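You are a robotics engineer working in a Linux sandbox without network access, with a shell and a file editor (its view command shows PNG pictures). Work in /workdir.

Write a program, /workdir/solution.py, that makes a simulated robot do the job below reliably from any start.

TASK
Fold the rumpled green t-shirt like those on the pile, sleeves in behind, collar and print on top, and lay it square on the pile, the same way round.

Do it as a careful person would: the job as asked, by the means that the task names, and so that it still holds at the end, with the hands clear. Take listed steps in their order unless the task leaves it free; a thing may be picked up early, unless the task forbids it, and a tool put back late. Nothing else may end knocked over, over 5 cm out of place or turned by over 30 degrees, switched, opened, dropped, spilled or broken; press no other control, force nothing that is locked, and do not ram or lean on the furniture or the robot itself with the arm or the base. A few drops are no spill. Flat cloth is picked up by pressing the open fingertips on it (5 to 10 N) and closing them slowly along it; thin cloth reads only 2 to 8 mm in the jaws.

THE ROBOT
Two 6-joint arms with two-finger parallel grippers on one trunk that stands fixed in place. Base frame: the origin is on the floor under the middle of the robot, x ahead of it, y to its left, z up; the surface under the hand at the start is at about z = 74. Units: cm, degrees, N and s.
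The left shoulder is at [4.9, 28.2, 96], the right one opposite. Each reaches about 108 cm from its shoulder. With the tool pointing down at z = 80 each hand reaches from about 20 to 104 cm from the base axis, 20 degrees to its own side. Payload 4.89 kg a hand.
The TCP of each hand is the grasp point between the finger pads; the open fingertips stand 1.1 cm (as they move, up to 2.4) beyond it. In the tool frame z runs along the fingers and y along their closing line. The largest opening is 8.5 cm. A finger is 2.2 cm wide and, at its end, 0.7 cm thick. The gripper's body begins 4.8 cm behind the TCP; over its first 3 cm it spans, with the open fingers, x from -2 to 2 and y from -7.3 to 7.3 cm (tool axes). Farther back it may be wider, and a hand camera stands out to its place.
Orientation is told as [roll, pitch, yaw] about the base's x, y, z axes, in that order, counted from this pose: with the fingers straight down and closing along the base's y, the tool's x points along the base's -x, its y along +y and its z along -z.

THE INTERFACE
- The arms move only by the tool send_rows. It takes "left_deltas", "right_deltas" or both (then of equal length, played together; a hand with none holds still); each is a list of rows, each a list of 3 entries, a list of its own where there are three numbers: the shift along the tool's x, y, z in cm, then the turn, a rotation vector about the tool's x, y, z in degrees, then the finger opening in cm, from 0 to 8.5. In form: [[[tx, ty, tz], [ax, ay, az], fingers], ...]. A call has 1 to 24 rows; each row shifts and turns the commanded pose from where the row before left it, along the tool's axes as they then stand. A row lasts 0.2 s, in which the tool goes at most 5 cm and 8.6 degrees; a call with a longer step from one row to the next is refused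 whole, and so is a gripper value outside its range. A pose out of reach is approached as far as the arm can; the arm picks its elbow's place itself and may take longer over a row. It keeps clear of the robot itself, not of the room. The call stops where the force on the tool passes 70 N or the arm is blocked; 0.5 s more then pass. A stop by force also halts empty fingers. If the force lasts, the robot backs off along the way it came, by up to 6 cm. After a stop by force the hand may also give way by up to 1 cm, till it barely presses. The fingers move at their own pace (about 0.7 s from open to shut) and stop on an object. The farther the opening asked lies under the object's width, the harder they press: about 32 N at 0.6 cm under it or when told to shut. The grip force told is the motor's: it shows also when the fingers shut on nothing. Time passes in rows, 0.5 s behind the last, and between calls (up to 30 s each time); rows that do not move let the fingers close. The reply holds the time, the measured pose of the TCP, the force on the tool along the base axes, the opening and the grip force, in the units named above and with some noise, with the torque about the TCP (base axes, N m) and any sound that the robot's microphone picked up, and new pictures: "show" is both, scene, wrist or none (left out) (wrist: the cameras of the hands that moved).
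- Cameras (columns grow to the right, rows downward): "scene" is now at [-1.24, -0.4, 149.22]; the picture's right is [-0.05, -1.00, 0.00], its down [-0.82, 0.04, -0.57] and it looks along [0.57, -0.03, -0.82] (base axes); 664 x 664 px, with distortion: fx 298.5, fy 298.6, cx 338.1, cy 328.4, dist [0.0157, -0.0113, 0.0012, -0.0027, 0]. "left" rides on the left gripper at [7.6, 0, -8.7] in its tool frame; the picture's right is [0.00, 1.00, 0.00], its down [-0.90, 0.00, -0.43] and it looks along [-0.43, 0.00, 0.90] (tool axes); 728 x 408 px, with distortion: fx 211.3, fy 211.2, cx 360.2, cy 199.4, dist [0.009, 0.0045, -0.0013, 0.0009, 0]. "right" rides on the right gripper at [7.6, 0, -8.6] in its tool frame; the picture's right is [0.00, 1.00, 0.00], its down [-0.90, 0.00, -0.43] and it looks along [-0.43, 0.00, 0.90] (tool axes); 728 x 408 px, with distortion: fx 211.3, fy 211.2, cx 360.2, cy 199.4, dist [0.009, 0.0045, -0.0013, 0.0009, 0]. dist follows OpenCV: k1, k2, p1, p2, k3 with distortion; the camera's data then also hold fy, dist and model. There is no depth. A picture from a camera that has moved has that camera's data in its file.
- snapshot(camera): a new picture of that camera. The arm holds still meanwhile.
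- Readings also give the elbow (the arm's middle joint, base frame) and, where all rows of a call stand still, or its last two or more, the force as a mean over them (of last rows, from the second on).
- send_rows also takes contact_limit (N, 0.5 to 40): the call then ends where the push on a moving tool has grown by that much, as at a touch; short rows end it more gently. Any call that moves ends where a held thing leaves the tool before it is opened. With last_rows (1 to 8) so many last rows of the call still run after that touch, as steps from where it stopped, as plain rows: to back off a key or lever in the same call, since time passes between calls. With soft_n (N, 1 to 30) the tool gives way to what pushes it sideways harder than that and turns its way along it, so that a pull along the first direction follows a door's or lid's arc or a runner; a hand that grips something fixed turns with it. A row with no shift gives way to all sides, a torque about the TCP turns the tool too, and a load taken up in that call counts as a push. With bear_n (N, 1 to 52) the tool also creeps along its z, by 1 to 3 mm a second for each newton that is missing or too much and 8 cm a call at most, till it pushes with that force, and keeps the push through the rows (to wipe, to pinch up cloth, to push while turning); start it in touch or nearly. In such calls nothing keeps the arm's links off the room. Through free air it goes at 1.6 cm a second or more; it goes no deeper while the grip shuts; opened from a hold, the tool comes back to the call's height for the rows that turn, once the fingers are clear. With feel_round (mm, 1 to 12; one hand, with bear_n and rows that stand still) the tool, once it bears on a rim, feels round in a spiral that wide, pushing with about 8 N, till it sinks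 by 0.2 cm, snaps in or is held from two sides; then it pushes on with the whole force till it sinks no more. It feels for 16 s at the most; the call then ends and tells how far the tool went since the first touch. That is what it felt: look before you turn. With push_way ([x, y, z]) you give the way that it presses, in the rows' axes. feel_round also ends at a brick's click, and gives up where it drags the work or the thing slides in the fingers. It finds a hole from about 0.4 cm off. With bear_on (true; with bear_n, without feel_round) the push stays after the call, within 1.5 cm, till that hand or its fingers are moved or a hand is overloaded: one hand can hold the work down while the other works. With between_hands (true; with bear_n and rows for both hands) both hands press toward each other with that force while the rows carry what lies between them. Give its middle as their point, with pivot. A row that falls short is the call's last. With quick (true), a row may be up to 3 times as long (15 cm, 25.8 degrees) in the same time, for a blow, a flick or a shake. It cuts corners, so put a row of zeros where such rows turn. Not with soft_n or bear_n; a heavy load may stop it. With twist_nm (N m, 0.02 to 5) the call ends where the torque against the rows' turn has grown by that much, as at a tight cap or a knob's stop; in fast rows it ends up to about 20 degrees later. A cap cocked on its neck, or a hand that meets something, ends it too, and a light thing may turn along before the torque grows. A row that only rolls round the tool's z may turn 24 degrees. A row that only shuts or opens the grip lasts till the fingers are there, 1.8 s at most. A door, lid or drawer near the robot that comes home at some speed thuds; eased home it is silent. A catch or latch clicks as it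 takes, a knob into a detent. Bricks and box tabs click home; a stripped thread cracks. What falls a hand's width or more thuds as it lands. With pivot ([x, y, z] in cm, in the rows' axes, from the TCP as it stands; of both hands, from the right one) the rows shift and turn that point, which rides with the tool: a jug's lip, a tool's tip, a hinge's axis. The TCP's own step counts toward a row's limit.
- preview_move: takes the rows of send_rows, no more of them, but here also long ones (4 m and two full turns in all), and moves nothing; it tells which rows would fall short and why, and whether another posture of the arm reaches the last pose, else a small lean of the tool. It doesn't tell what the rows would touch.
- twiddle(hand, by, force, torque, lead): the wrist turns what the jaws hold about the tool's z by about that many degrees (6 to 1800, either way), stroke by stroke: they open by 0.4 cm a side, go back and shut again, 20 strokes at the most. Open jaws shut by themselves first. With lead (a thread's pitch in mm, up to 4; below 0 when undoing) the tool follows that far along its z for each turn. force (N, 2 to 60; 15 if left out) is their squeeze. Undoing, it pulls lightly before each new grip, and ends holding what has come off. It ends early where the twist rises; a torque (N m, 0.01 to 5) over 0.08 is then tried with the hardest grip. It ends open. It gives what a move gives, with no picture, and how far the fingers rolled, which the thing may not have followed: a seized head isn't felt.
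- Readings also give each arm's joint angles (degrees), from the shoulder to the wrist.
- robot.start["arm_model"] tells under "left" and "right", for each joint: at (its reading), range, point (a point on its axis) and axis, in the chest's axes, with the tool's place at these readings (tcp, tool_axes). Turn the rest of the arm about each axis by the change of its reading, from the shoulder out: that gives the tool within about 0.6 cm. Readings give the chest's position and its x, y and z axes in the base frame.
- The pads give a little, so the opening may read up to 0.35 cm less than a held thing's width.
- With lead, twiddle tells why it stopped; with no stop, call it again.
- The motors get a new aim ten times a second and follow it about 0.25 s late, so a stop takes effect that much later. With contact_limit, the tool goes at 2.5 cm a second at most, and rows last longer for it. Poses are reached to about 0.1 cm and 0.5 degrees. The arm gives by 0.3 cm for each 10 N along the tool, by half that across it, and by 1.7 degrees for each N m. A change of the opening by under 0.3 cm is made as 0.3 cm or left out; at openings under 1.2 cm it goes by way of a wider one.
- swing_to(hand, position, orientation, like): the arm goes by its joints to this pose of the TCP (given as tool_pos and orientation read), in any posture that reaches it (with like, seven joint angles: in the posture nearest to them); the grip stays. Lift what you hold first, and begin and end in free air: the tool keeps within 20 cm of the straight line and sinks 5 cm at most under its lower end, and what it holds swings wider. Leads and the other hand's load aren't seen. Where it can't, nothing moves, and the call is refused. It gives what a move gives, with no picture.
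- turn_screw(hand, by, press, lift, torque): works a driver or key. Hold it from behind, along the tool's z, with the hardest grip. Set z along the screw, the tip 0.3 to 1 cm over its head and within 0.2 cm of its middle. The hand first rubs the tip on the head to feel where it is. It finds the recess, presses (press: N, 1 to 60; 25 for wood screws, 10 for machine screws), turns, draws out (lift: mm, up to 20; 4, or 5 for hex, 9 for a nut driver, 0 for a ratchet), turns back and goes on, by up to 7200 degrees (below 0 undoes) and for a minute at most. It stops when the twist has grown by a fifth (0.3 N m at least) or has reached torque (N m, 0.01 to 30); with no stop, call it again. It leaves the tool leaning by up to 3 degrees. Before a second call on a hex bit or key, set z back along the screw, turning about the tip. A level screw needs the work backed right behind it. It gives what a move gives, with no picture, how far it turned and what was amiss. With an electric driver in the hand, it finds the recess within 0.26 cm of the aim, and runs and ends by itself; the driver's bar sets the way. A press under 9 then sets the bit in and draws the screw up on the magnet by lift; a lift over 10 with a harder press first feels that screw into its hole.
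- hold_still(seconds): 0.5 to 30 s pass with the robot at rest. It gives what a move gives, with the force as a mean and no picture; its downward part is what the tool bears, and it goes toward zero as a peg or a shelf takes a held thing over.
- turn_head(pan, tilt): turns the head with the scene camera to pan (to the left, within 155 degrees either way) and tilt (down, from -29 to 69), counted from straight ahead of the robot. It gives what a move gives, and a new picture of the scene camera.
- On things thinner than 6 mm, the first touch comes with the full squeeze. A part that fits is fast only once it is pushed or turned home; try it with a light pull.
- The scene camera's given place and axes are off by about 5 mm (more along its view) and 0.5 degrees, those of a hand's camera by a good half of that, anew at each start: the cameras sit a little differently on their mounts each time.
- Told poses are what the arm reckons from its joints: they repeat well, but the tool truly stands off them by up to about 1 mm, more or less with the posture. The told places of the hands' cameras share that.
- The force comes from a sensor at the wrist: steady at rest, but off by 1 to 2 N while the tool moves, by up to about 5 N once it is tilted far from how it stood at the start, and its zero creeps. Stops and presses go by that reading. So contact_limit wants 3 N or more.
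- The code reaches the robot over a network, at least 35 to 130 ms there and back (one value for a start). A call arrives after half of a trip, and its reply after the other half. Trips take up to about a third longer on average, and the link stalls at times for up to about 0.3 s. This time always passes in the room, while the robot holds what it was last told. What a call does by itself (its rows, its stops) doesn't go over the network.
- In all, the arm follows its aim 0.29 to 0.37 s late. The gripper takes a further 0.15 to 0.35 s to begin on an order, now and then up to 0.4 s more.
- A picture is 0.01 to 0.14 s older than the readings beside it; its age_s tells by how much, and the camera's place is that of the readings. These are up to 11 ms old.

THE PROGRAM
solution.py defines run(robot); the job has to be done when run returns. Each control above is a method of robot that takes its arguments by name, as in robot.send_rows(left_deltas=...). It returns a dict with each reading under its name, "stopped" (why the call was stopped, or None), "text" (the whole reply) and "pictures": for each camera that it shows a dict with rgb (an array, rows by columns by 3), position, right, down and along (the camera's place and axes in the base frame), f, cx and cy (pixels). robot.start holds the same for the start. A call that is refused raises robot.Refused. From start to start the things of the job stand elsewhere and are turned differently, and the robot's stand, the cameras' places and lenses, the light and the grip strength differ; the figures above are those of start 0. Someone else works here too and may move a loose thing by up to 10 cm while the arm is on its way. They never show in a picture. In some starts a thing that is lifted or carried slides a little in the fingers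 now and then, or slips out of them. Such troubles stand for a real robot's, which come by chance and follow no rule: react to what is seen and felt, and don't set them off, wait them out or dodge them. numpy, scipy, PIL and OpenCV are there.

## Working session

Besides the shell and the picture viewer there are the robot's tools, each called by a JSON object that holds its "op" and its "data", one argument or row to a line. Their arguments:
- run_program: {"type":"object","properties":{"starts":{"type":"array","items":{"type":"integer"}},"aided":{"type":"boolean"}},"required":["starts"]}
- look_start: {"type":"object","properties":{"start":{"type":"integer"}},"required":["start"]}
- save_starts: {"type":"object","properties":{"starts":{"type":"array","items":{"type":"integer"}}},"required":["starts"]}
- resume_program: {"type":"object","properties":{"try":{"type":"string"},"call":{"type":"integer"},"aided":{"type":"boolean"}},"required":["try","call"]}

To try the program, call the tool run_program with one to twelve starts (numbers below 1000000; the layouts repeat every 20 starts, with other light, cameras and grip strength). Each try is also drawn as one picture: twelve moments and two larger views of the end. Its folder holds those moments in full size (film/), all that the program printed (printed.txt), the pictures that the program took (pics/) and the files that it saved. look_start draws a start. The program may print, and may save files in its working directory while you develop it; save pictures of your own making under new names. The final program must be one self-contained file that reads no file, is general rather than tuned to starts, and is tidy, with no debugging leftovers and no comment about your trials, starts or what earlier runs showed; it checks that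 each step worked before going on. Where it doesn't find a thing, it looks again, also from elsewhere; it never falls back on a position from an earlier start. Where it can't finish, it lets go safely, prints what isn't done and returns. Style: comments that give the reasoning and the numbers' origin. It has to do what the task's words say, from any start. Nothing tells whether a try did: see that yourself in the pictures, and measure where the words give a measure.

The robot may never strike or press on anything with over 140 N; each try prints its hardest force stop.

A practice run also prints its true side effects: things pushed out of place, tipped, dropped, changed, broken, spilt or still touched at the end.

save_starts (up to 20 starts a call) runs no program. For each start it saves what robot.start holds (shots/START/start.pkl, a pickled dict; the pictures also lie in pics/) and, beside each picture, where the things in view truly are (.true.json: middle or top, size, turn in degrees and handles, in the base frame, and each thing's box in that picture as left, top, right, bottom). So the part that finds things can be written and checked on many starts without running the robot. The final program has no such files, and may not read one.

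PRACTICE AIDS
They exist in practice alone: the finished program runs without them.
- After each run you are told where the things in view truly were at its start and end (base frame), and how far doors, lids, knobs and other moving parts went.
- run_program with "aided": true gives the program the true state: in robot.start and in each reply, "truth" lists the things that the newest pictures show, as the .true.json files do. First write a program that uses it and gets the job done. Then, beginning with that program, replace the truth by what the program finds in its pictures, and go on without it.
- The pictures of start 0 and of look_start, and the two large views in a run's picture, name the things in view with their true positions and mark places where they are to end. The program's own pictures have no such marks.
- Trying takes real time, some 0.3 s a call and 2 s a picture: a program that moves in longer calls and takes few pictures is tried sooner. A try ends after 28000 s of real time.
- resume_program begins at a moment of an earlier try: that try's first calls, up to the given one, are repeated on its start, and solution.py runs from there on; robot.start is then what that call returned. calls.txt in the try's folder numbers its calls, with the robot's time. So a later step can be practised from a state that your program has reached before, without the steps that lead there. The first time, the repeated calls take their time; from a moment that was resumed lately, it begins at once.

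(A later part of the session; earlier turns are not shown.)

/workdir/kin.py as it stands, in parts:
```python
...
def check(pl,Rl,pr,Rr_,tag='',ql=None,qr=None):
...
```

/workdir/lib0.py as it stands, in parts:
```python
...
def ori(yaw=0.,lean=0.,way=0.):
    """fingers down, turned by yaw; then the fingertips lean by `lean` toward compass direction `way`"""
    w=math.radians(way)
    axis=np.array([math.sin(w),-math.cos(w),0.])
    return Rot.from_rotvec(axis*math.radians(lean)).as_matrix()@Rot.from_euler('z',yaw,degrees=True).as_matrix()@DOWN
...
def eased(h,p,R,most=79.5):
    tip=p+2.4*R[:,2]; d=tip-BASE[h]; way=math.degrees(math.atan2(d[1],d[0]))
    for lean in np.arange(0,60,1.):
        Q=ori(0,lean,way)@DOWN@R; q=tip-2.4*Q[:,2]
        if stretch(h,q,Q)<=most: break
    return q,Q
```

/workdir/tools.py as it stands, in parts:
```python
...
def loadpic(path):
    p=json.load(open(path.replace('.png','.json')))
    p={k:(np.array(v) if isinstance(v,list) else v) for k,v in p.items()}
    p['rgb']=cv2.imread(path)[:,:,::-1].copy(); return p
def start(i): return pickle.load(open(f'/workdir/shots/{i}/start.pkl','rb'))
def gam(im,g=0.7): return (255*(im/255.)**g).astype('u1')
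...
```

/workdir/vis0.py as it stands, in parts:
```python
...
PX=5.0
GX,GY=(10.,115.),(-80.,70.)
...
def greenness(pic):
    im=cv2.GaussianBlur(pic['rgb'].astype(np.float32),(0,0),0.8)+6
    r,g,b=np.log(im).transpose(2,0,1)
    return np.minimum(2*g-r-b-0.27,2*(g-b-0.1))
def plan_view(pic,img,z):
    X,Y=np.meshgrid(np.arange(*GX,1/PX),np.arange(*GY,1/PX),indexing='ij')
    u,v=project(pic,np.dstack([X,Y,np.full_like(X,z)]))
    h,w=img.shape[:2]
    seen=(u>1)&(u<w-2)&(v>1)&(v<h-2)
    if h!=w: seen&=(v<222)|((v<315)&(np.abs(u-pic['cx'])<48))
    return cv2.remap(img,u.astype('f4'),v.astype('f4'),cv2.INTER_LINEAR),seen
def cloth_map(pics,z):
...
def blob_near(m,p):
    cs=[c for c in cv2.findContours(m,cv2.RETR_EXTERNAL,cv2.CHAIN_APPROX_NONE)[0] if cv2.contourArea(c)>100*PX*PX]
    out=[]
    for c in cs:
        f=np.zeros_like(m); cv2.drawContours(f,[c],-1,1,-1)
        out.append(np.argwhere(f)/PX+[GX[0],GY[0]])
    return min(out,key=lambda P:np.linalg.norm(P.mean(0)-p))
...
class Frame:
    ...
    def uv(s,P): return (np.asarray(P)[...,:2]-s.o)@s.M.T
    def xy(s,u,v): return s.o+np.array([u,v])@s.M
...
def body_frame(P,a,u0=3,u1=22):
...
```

View /workdir/v/a2.png

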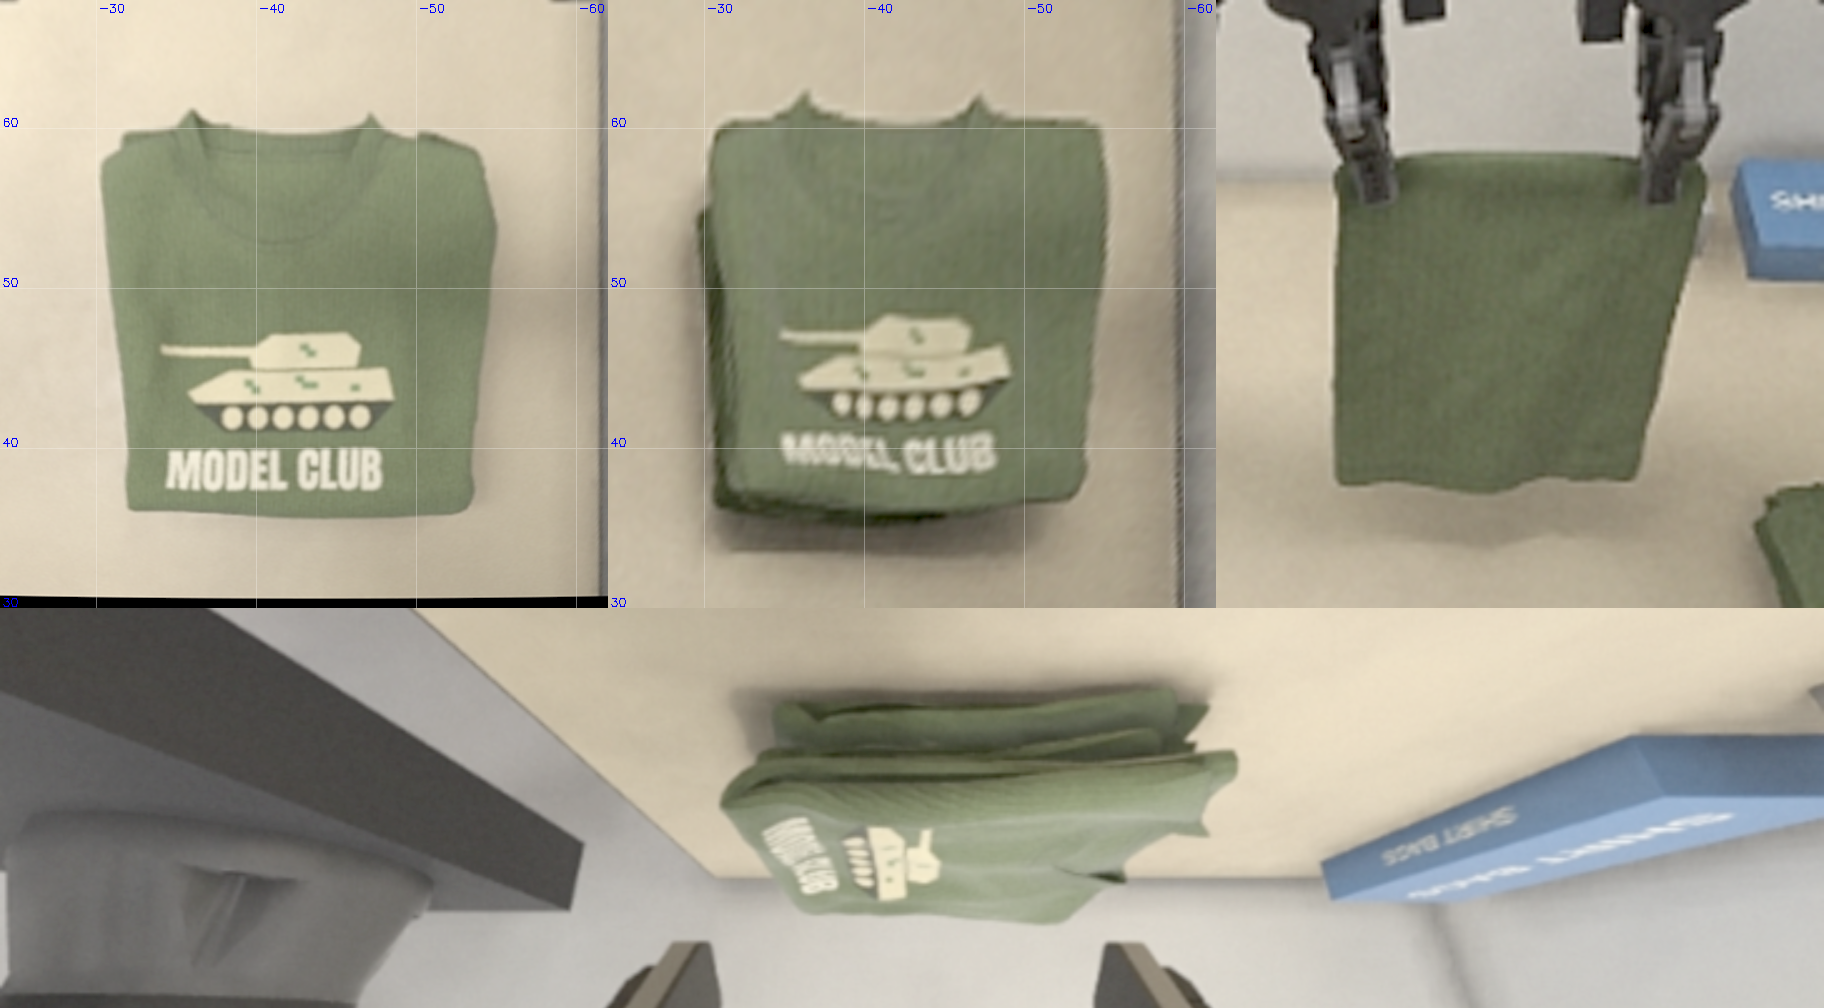

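```bash
cd /workdir && cat > t.py <<'E'
from kin import *
from lib0 import *
import json,glob
def P(xy,h,R): return np.array([xy[0],xy[1],74+h])-R[:,2]*2.4
def c(pl,hl,Rl,pr,hr,Rr_,tag):
    a=eased('left',P(pl,hl,Rl),Rl); b=eased('right',P(pr,hr,Rr_),Rr_)
    check(*a,*b,f"{tag} ez{np.degrees(Rot.from_matrix(a[1]@Rl.T).magnitude()):.0f},{np.degrees(Rot.from_matrix(b[1]@Rr_.T).magnitude()):.0f}")
for hem in (29,36,39):
  for y0 in (0,7):
    print(hem,y0)
    c((hem-7,y0+17.5),46,ori(-90,20,180),(hem-7,y0-17.5),46,ori(90,20,180),'hang')
    c((hem+41,y0+17.5),1,ori(-70,25,180),(hem+41,y0-17.5),1,ori(70,25,180),'laid')
    c((hem+36,y0+25),0,ori(0),(hem+2.5,y0+16),0,ori(0),'f1 pinch')
    c((hem+36,y0+25),12,ori(0),(hem+2.5,y0+16),12,ori(0),'f1 hover')
    c((hem+36,y0-6),1.5,ori(0,40,90),(hem+2.5,y0+3),1.5,ori(0,40,90),'f1 end')
    c((hem+38,y0-26),2,ori(0,20,90),(hem+4,y0-26),2,ori(0,20,90),'roll end')
for i in range(20):
    th=json.load(open(glob.glob(f'/workdir/shots/{i}/pics/*scene.true.json')[0]))['things']
    print(i,[(t['name'][-6:],t['centre'][:2]) for t in th if t['name']!='folded green t-shirt' or t['centre'][2]>76])
E
python3 t.py | cut -c1-200
```

```text
29 0
hang ez0,0             err 0.0 0.0 elb 92 92 q5 83 83 q6 -69 -69 gap 26.8 w3/w3 ymin -52.7 elb low 90 sh
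laid ez0,0             err 0.0 0.0 elb 64 64 q5 87 87 q6 -62 -62 gap 26.8 w3/w3 ymin -50.0 sh low 84 w3
f1 pinch ez0,0         err 0.0 0.0 elb 104 101 q5 90 90 q6 3 54 gap 11.5 up/w3 ymin -49.2 sh low 84 w3
f1 hover ez0,0         err 0.0 0.0 elb 100 96 q5 90 90 q6 3 54 gap 10.4 up/w3 ymin -49.2 sh low 90 sh
f1 end ez0,0           err 0.0 0.0 elb 34 143 q5 120 55 q6 47 33 gap 12.9 elb/box ymin -49.8 sh low 82 w3
roll end ez18,0        err 0.0 0.0 elb 27 158 q5 103 71 q6 45 -15 gap 15.8 w2/w3 ymin -50.5 w1 low 84 cam
29 7
hang ez0,0             err 0.0 0.0 elb 95 87 q5 87 80 q6 -82 -60 gap 26.8 w3/w3 ymin -52.4 elb low 90 sh
laid ez0,0             err 0.0 0.0 elb 69 57 q5 89 84 q6 -67 -58 gap 26.8 w3/w3 ymin -49.9 sh low 84 w3
f1 pinch ez0,0         err 0.0 0.0 elb 107 88 q5 90 90 q6 -3 58 gap 8.2 up/w3 ymin -49.1 sh low 84 w3
f1 hover ez0,0         err 0.0 0.0 elb 103 84 q5 90 90 q6 -3 58 gap 7.1 up/w3 ymin -49.1 sh low 90 sh
f1 end ez0,0           err 0.0 0.0 elb 54 133 q5 122 59 q6 43 43 gap 15.6 elb/w3 ymin -49.6 sh low 82 w3
roll end ez7,0         err 0.0 0.0 elb 29 155 q5 105 70 q6 42 1 gap 16.6 w2/w3 ymin -50.0 sh low 85 cam
36 0
hang ez0,0             err 0.0 0.0 elb 86 86 q5 84 84 q6 -73 -73 gap 26.8 w3/w3 ymin -50.1 elb low 90 sh
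laid ez0,0             err 0.0 0.0 elb 43 43 q5 87 87 q6 -63 -63 gap 26.8 w3/w3 ymin -50.0 sh low 84 w3
f1 pinch ez0,0         err 0.0 0.0 elb 92 95 q5 90 90 q6 3 49 gap 13.7 up/w3 ymin -49.3 sh low 84 w3
f1 hover ez0,0         err 0.0 0.0 elb 87 91 q5 90 90 q6 3 49 gap 11.8 up/w3 ymin -49.3 sh low 90 sh
f1 end ez8,0           err 0.0 0.0 elb 27 135 q5 121 54 q6 44 28 gap 12.5 elb/box ymin -49.8 sh low 82 w3
roll end ez29,0        err 0.0 0.0 elb 28 148 q5 103 70 q6 42 -12 gap 12.6 w2/box ymin -51.2 w1 low 83 cam
36 7
hang ez0,0             err 0.0 0.0 elb 90 82 q5 88 81 q6 -83 -64 gap 26.8 w3/w3 ymin -49.8 sh low 90 sh
laid ez0,0             err 0.0 0.0 elb 49 33 q5 89 85 q6 -67 -59 gap 26.8 w3/w3 ymin -50.0 sh low 84 w3
f1 pinch ez0,0         err 0.0 0.0 elb 94 82 q5 90 90 q6 -3 53 gap 11.2 up/w3 ymin -49.2 sh low 84 w3
f1 hover ez0,0         err 0.0 0.0 elb 90 78 q5 90 90 q6 -3 53 gap 9.3 up/w3 ymin -49.2 sh low 90 sh
f1 end ez0,0           err 0.0 0.0 elb 35 127 q5 123 56 q6 40 38 gap 11.7 elb/w3 ymin -49.7 sh low 82 w3
roll end ez17,0        err 0.0 0.0 elb 28 145 q5 104 70 q6 39 1 gap 13.9 w2/w3 ymin -50.0 sh low 84 cam
39 0
hang ez0,0             err 0.0 0.0 elb 84 84 q5 84 84 q6 -74 -74 gap 26.8 w3/w3 ymin -49.9 sh low 90 sh
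laid ez0,0             err 0.0 0.0 elb 30 30 q5 87 87 q6 -63 -63 gap 26.8 w3/w3 ymin -50.0 sh low 84 w3
f1 pinch ez0,0         err 0.0 0.0 elb 86 92 q5 90 90 q6 3 47 gap 14.2 up/w3 ymin -49.4 sh low 84 w3
f1 hover ez0,0         err 0.0 0.0 elb 81 88 q5 90 90 q6 3 47 gap 11.6 elb/w3 ymin -49.4 sh low 90 sh
f1 end ez13,0          err 0.0 0.0 elb 27 132 q5 122 53 q6 43 26 gap 12.0 w2/w3 ymin -49.9 sh low 82 cam
roll end ez34,0        err 0.0 0.0 elb 27 143 q5 103 70 q6 41 -11 gap 11.3 w2/box ymin -51.4 w1 low 82 cam
39 7
hang ez0,0             err 0.0 0.0 elb 87 79 q5 88 82 q6 -84 -66 gap 26.8 w3/w3 ymin -49.8 sh low 90 sh
laid ez0,4             err 0.0 0.0 elb 38 29 q5 89 84 q6 -68 -60 gap 27.2 w3/w3 ymin -50.0 sh low 84 w3
f1 pinch ez0,0         err 0.0 0.0 elb 88 79 q5 90 90 q6 -3 51 gap 12.0 up/w3 ymin -49.3 sh low 84 w3
f1 hover ez0,0         err 0.0 0.0 elb 84 75 q5 90 90 q6 -3 51 gap 9.8 up/w3 ymin -49.3 sh low 90 sh
f1 end ez2,0           err 0.0 0.0 elb 28 123 q5 123 56 q6 39 36 gap 10.7 elb/box ymin -49.8 sh low 82 w3
roll end ez22,0        err 0.0 0.0 elb 28 141 q5 104 70 q6 38 1 gap 12.6 w2/box ymin -50.0 sh low 84 cam
0 [('-shirt', [45.2, -1.3]), ('-shirt', [43.4, -37.8]), (' cards', [86.4, -20.5])]
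1 [('-shirt', [54.4, 8.7]), ('-shirt', [48.4, -37.8]), (' cards', [91.4, -20.5])]
2 [('-shirt', [55.3, -0.3]), ('-shirt', [48.4, -42.8]), ('ickers', [91.4, 36.5]), ('g tags', [91.4, 49.5]), (' cards', [91.4, -25.5]), ('t bags', [91.4, -48.5])]
3 [('-shirt', [56.3, 0.7]), ('-shirt', [48.4, -42.8]), ('t bags', [91.4, -48.5]), (' cards', [91.4, -25.5])]
4 [('-shirt', [51.3, 4.6]), ('-shirt', [48.4, -37.8])]
5 [('-shirt', [43.0, -4.2]), ('-shirt', [43.4, -47.8])]
6 [('-shirt', [60.8, -4.6]), ('-shirt', [53.4, -47.8])]
7 [('-shirt', [52.6, -0.1]), ('-shirt', [48.4, -37.8]), ('ickers', [91.4, 41.5]), (' cards', [91.4, -20.5]), ('t bags', [91.4, -43.5])]
8 [('-shirt', [57.8, -10.2]), ('-shirt', [53.4, -47.8])]
9 [('-shirt', [54.0, 7.1]), ('-shirt', [48.4, -37.8]), (' cards', [91.4, -20.5])]
10 [('-shirt', [45.1, -6.5]), ('-shirt', [43.4, -47.8]), ('ickers', [86.4, 31.5]), (' cards', [86.4, -30.5]), ('g tags', [86.4, 44.5])]
11 [('-shirt', [66.0, -5.3]), ('-shirt', [58.4, -47.8])]
12 [('-shirt', [55.3, -5.5]), ('ickers', [91.4, 36.5]), ('g tags', [91.4, 49.5]), ('-shirt', [48.4, -42.8]), ('t bags', [91.4, -48.5]), (' cards', [91.4, -25.5])]
13 [('-shirt', [54.1, 6.4]), (' cards', [86.4, -20.5]), ('-shirt', [43.4, -37.8]), ('t bags', [86.4, -43.5]), ('ickers', [86.4, 41.5])]
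14 [('-shirt', [53.0, -0.4]), ('-shirt', [43.4, -42.8]), ('ickers', [86.4, 36.5]), ('g tags', [86.4, 49.5]), (' cards', [86.4, -25.5])]
15 [('-shirt', [53.0, 3.4]), ('-shirt', [48.4, -37.8]), (' cards', [91.4, -20.5]), ('ickers', [91.4, 41.5])]
16 [('-shirt', [55.8, -2.5]), ('-shirt', [48.4, -37.8]), ('ickers', [91.4, 41.5]), (' cards', [91.4, -20.5]), ('t bags', [91.4, -43.5])]
17 [('-shirt', [61.6, 0.7]), ('-shirt', [53.4, -42.8])]
18 [('-shirt', [52.5, -0.3]), ('-shirt', [48.4, -42.8])]
19 [('-shirt', [57.3, 1.4]), ('-shirt', [53.4, -42.8]), ('ickers', [96.4, 36.5])]
```

```bash
cd /workdir && cat > t.py <<'E'
from tools import *
ims=[]
for st in (2,3,7,13,16,18):
    d=f'runs/004_start{st}/pics/'
    row=[]
    for f,box in (('004_left',(214,514,30,280)),('007_left',(164,564,0,300)),('007_right',(164,564,0,300))):
        try: im=gam(cv2.imread(d+f+'.png'),.55)[box[2]:box[3],box[0]:box[1]]
        except Exception: im=np.zeros((10,10,3),'u1')
        im=cv2.resize(im,(400,300),interpolation=cv2.INTER_CUBIC); cv2.putText(im,f'{st}:{f}',(4,16),0,.55,(0,0,255),2); row.append(im)
    im=gam(cv2.imread(d+'007_scene.png'),.55)[215:335,200:440]; row.append(cv2.resize(im,(600,300),interpolation=cv2.INTER_CUBIC))
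    ims.append(np.hstack(row))
cv2.imwrite('v/a2.png',np.vstack(ims))
E
python3 t.py
```

```text
(no output)
```

View /workdir/v/a2.png

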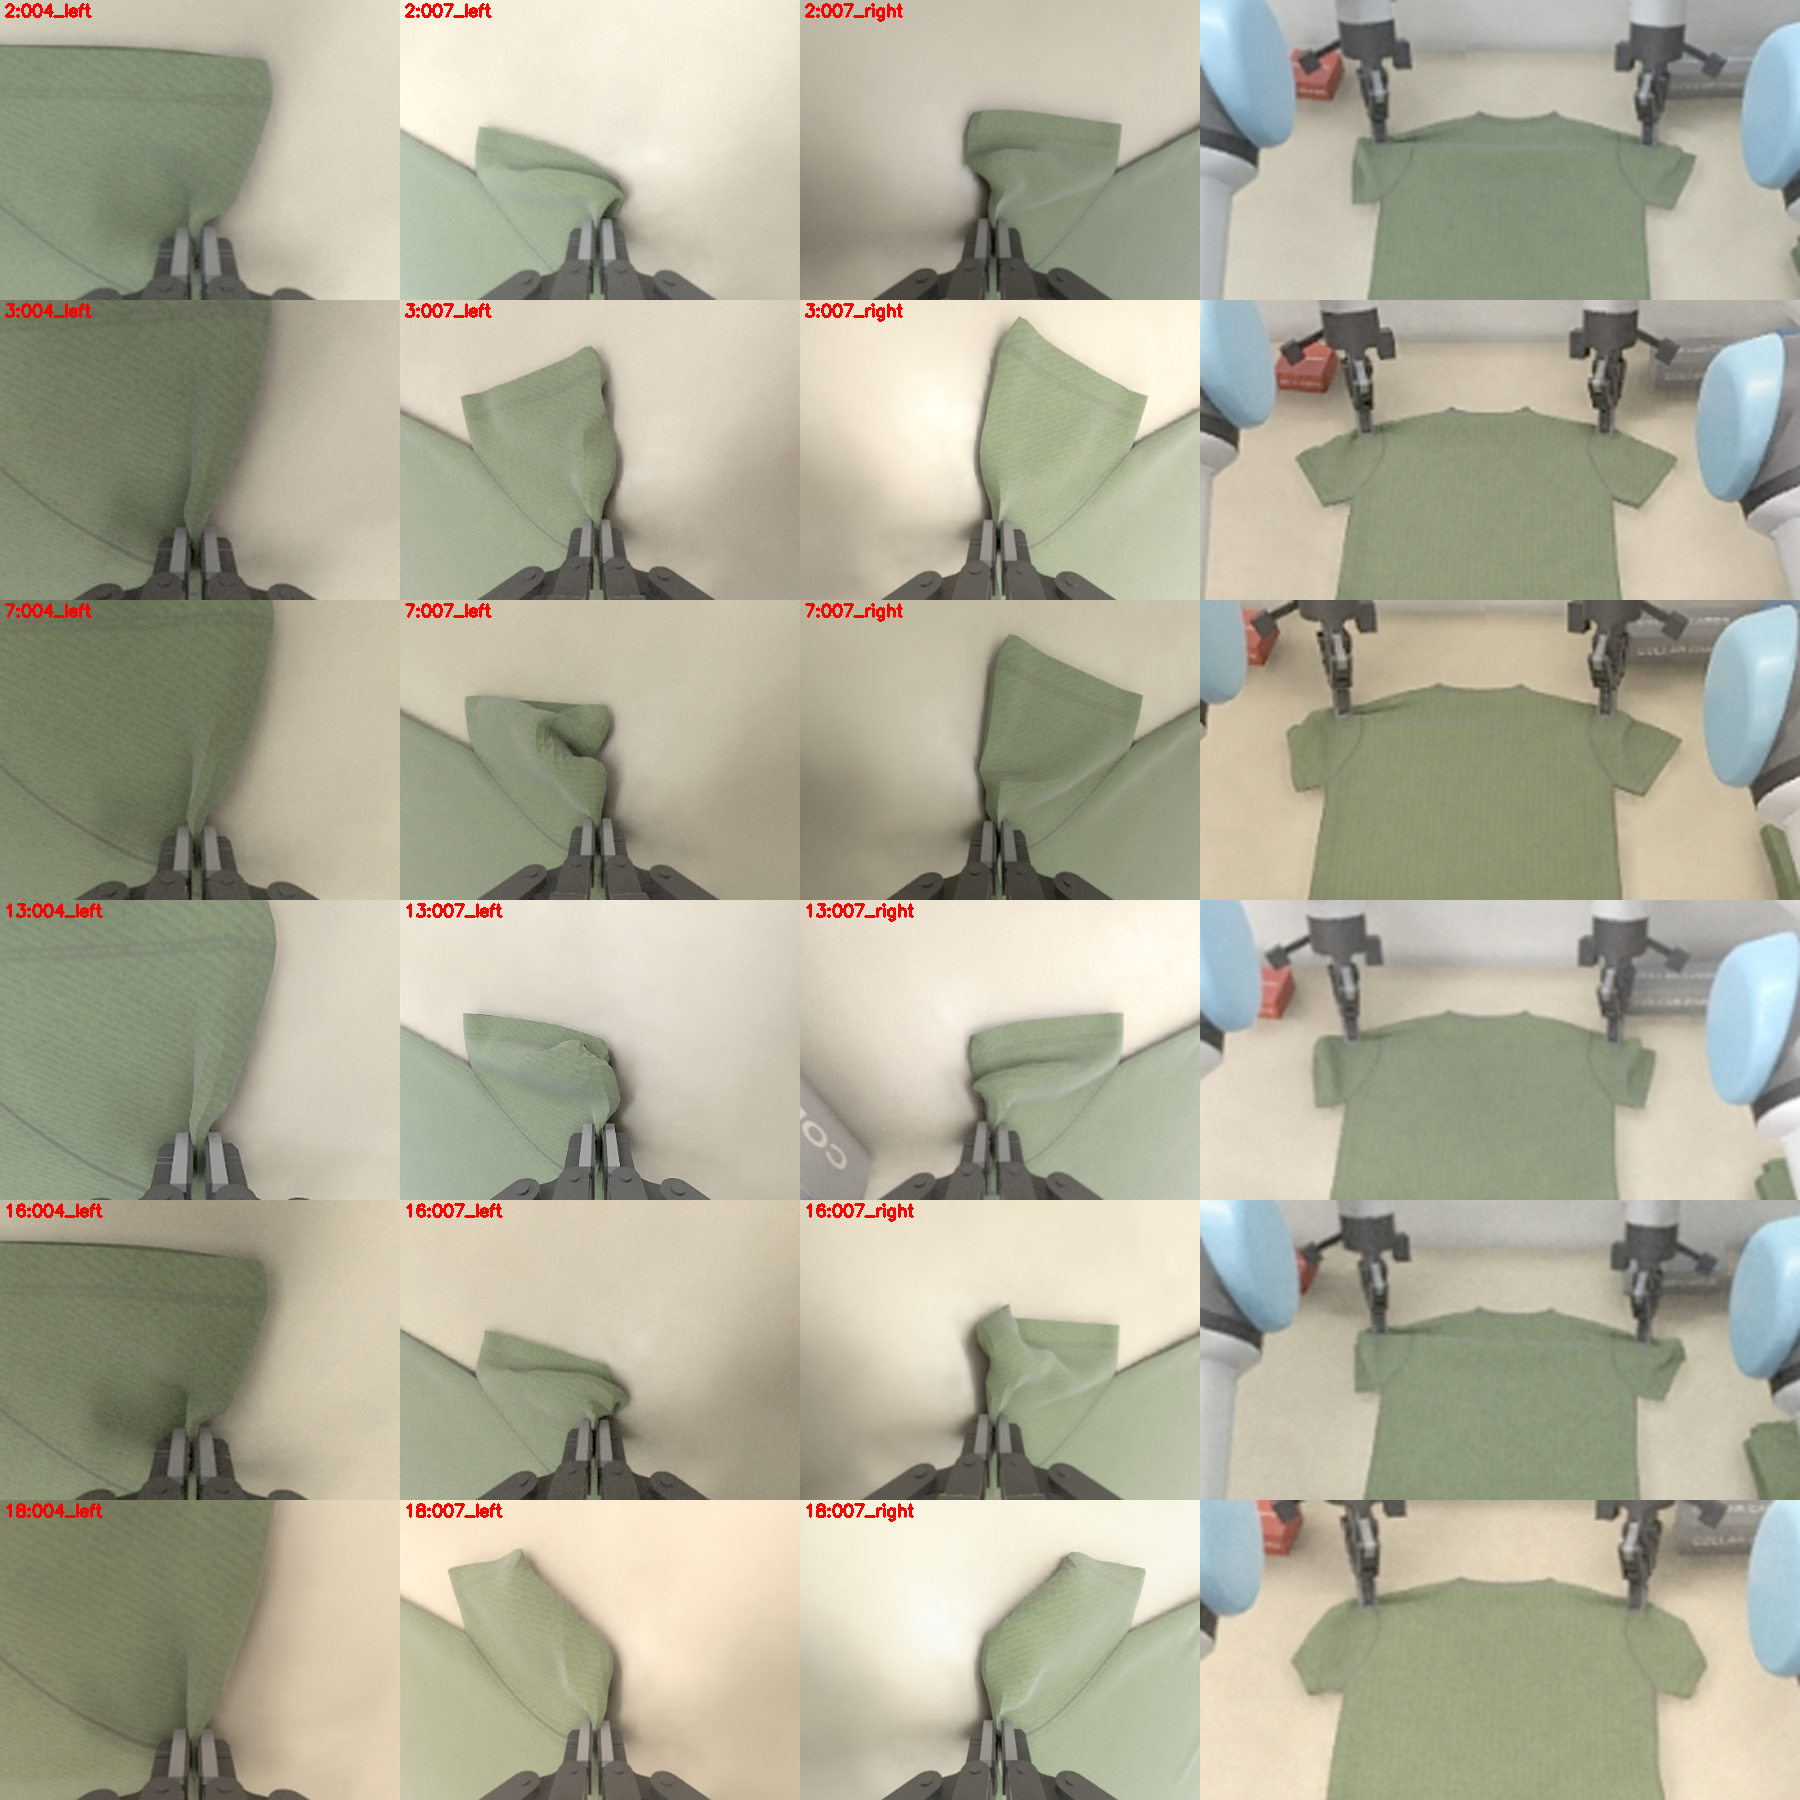

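```bash
cd /workdir && cat lib0.py vis0.py > /tmp/b.py && cat > t.py <<'E'
from tools import *
exec(open('/tmp/b.py').read())
d='runs/004_start3/pics/009_'
pics={k:loadpic(d+k+'.png') for k in ('left','right','scene')}
m=cloth_map(pics,74.3); P=blob_near(m,(57,8)); F,W=body_frame(P,0)
c=max(cv2.findContours(m,cv2.RETR_EXTERNAL,cv2.CHAIN_APPROX_NONE)[0],key=cv2.contourArea)
a=cv2.approxPolyDP(c,1.6,True)[:,0,::-1]/PX+[GX[0],GY[0]]
print(np.round(F.uv(a),1).tolist(),W,len(P)/25)
# rumpled
s=start(5); sc,seen=plan_view(s['pictures']['scene'],greenness(s['pictures']['scene']),74.3)
m=((sc>0)&seen).astype('u1'); cs=sorted(cv2.findContours(m,cv2.RETR_EXTERNAL,cv2.CHAIN_APPROX_NONE)[0],key=cv2.contourArea)[::-1]
for c in cs[:3]:
    a=cv2.approxPolyDP(c,2.5,True)[:,0,::-1]/PX+[GX[0],GY[0]]
    print(cv2.contourArea(c)/25,np.round(a,1).tolist(),np.round(np.linalg.norm(a-np.roll(a,-1,0),axis=1),1))
print({k:(type(v).__name__) for k,v in s['pictures']['left'].items()})
E
python3 t.py; cat runs/004_start13/printed.txt | grep STOP | cut -c1-330
```

```text
[[0.2, 17.0], [-0.2, -17.0], [1.8, -17.4], [27.4, -17.4], [28.0, -18.2], [26.6, -21.0], [34.7, -27.2], [35.7, -27.2], [39.1, -22.8], [41.5, -16.5], [44.8, -10.7], [46.0, -7.4], [47.0, -6.8], [47.7, -5.6], [46.8, 0.6], [47.9, 6.0], [45.9, 6.8], [44.0, 13.5], [38.0, 25.4], [36.6, 26.4], [28.3, 21.8], [28.1, 20.8], [28.9, 18.5], [28.5, 17.6], [2.4, 17.4]] 34.60845951798018 1766.92
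1201.46 [[24.8, 8.4], [30.0, -15.2], [32.4, -17.2], [34.8, -16.0], [36.4, -16.8], [37.8, -23.8], [50.6, -21.4], [61.4, -16.6], [61.0, -13.2], [62.6, -13.2], [63.6, -9.8], [66.0, -6.0], [64.8, 5.6], [61.2, 18.2], [50.8, 15.4], [50.4, 11.4], [43.8, 13.2], [42.2, 12.2]] [24.2  3.1  2.7  1.8  7.1 13.  11.8  3.4  1.6  3.5  4.5 11.7 13.1 10.8
  4.   6.8  1.9 17.8]
511.48 [[36.0, -59.6], [43.8, -60.4], [55.8, -60.2], [57.2, -58.6], [57.4, -55.4], [58.4, -54.4], [57.6, -51.4], [58.2, -42.8], [57.2, -39.2], [54.2, -37.4], [35.4, -38.4], [33.8, -48.6], [34.2, -53.4]] [ 7.8 12.   2.1  3.2  1.4  3.1  8.6  3.7  3.5 18.8 10.3  4.8  6.5]
{'position': 'ndarray', 'right': 'ndarray', 'down': 'ndarray', 'along': 'ndarray', 'f': 'float', 'cx': 'float', 'cy': 'float', 'fy': 'float', 'dist': 'ndarray', 'model': 'str', 'age_s': 'float', 'rgb': 'ndarray'}
#8 survey t=26.6 real=412 STOP stopped in row 4 (left hand): the arm was blocked; the commanded pose is now the measured one  l [79.4, 26.8, 81.0] w2.53/0.0 Fz-0.3 r [79.6, -10.9, 81.2] w2.48/0.2 Fz0.4
```

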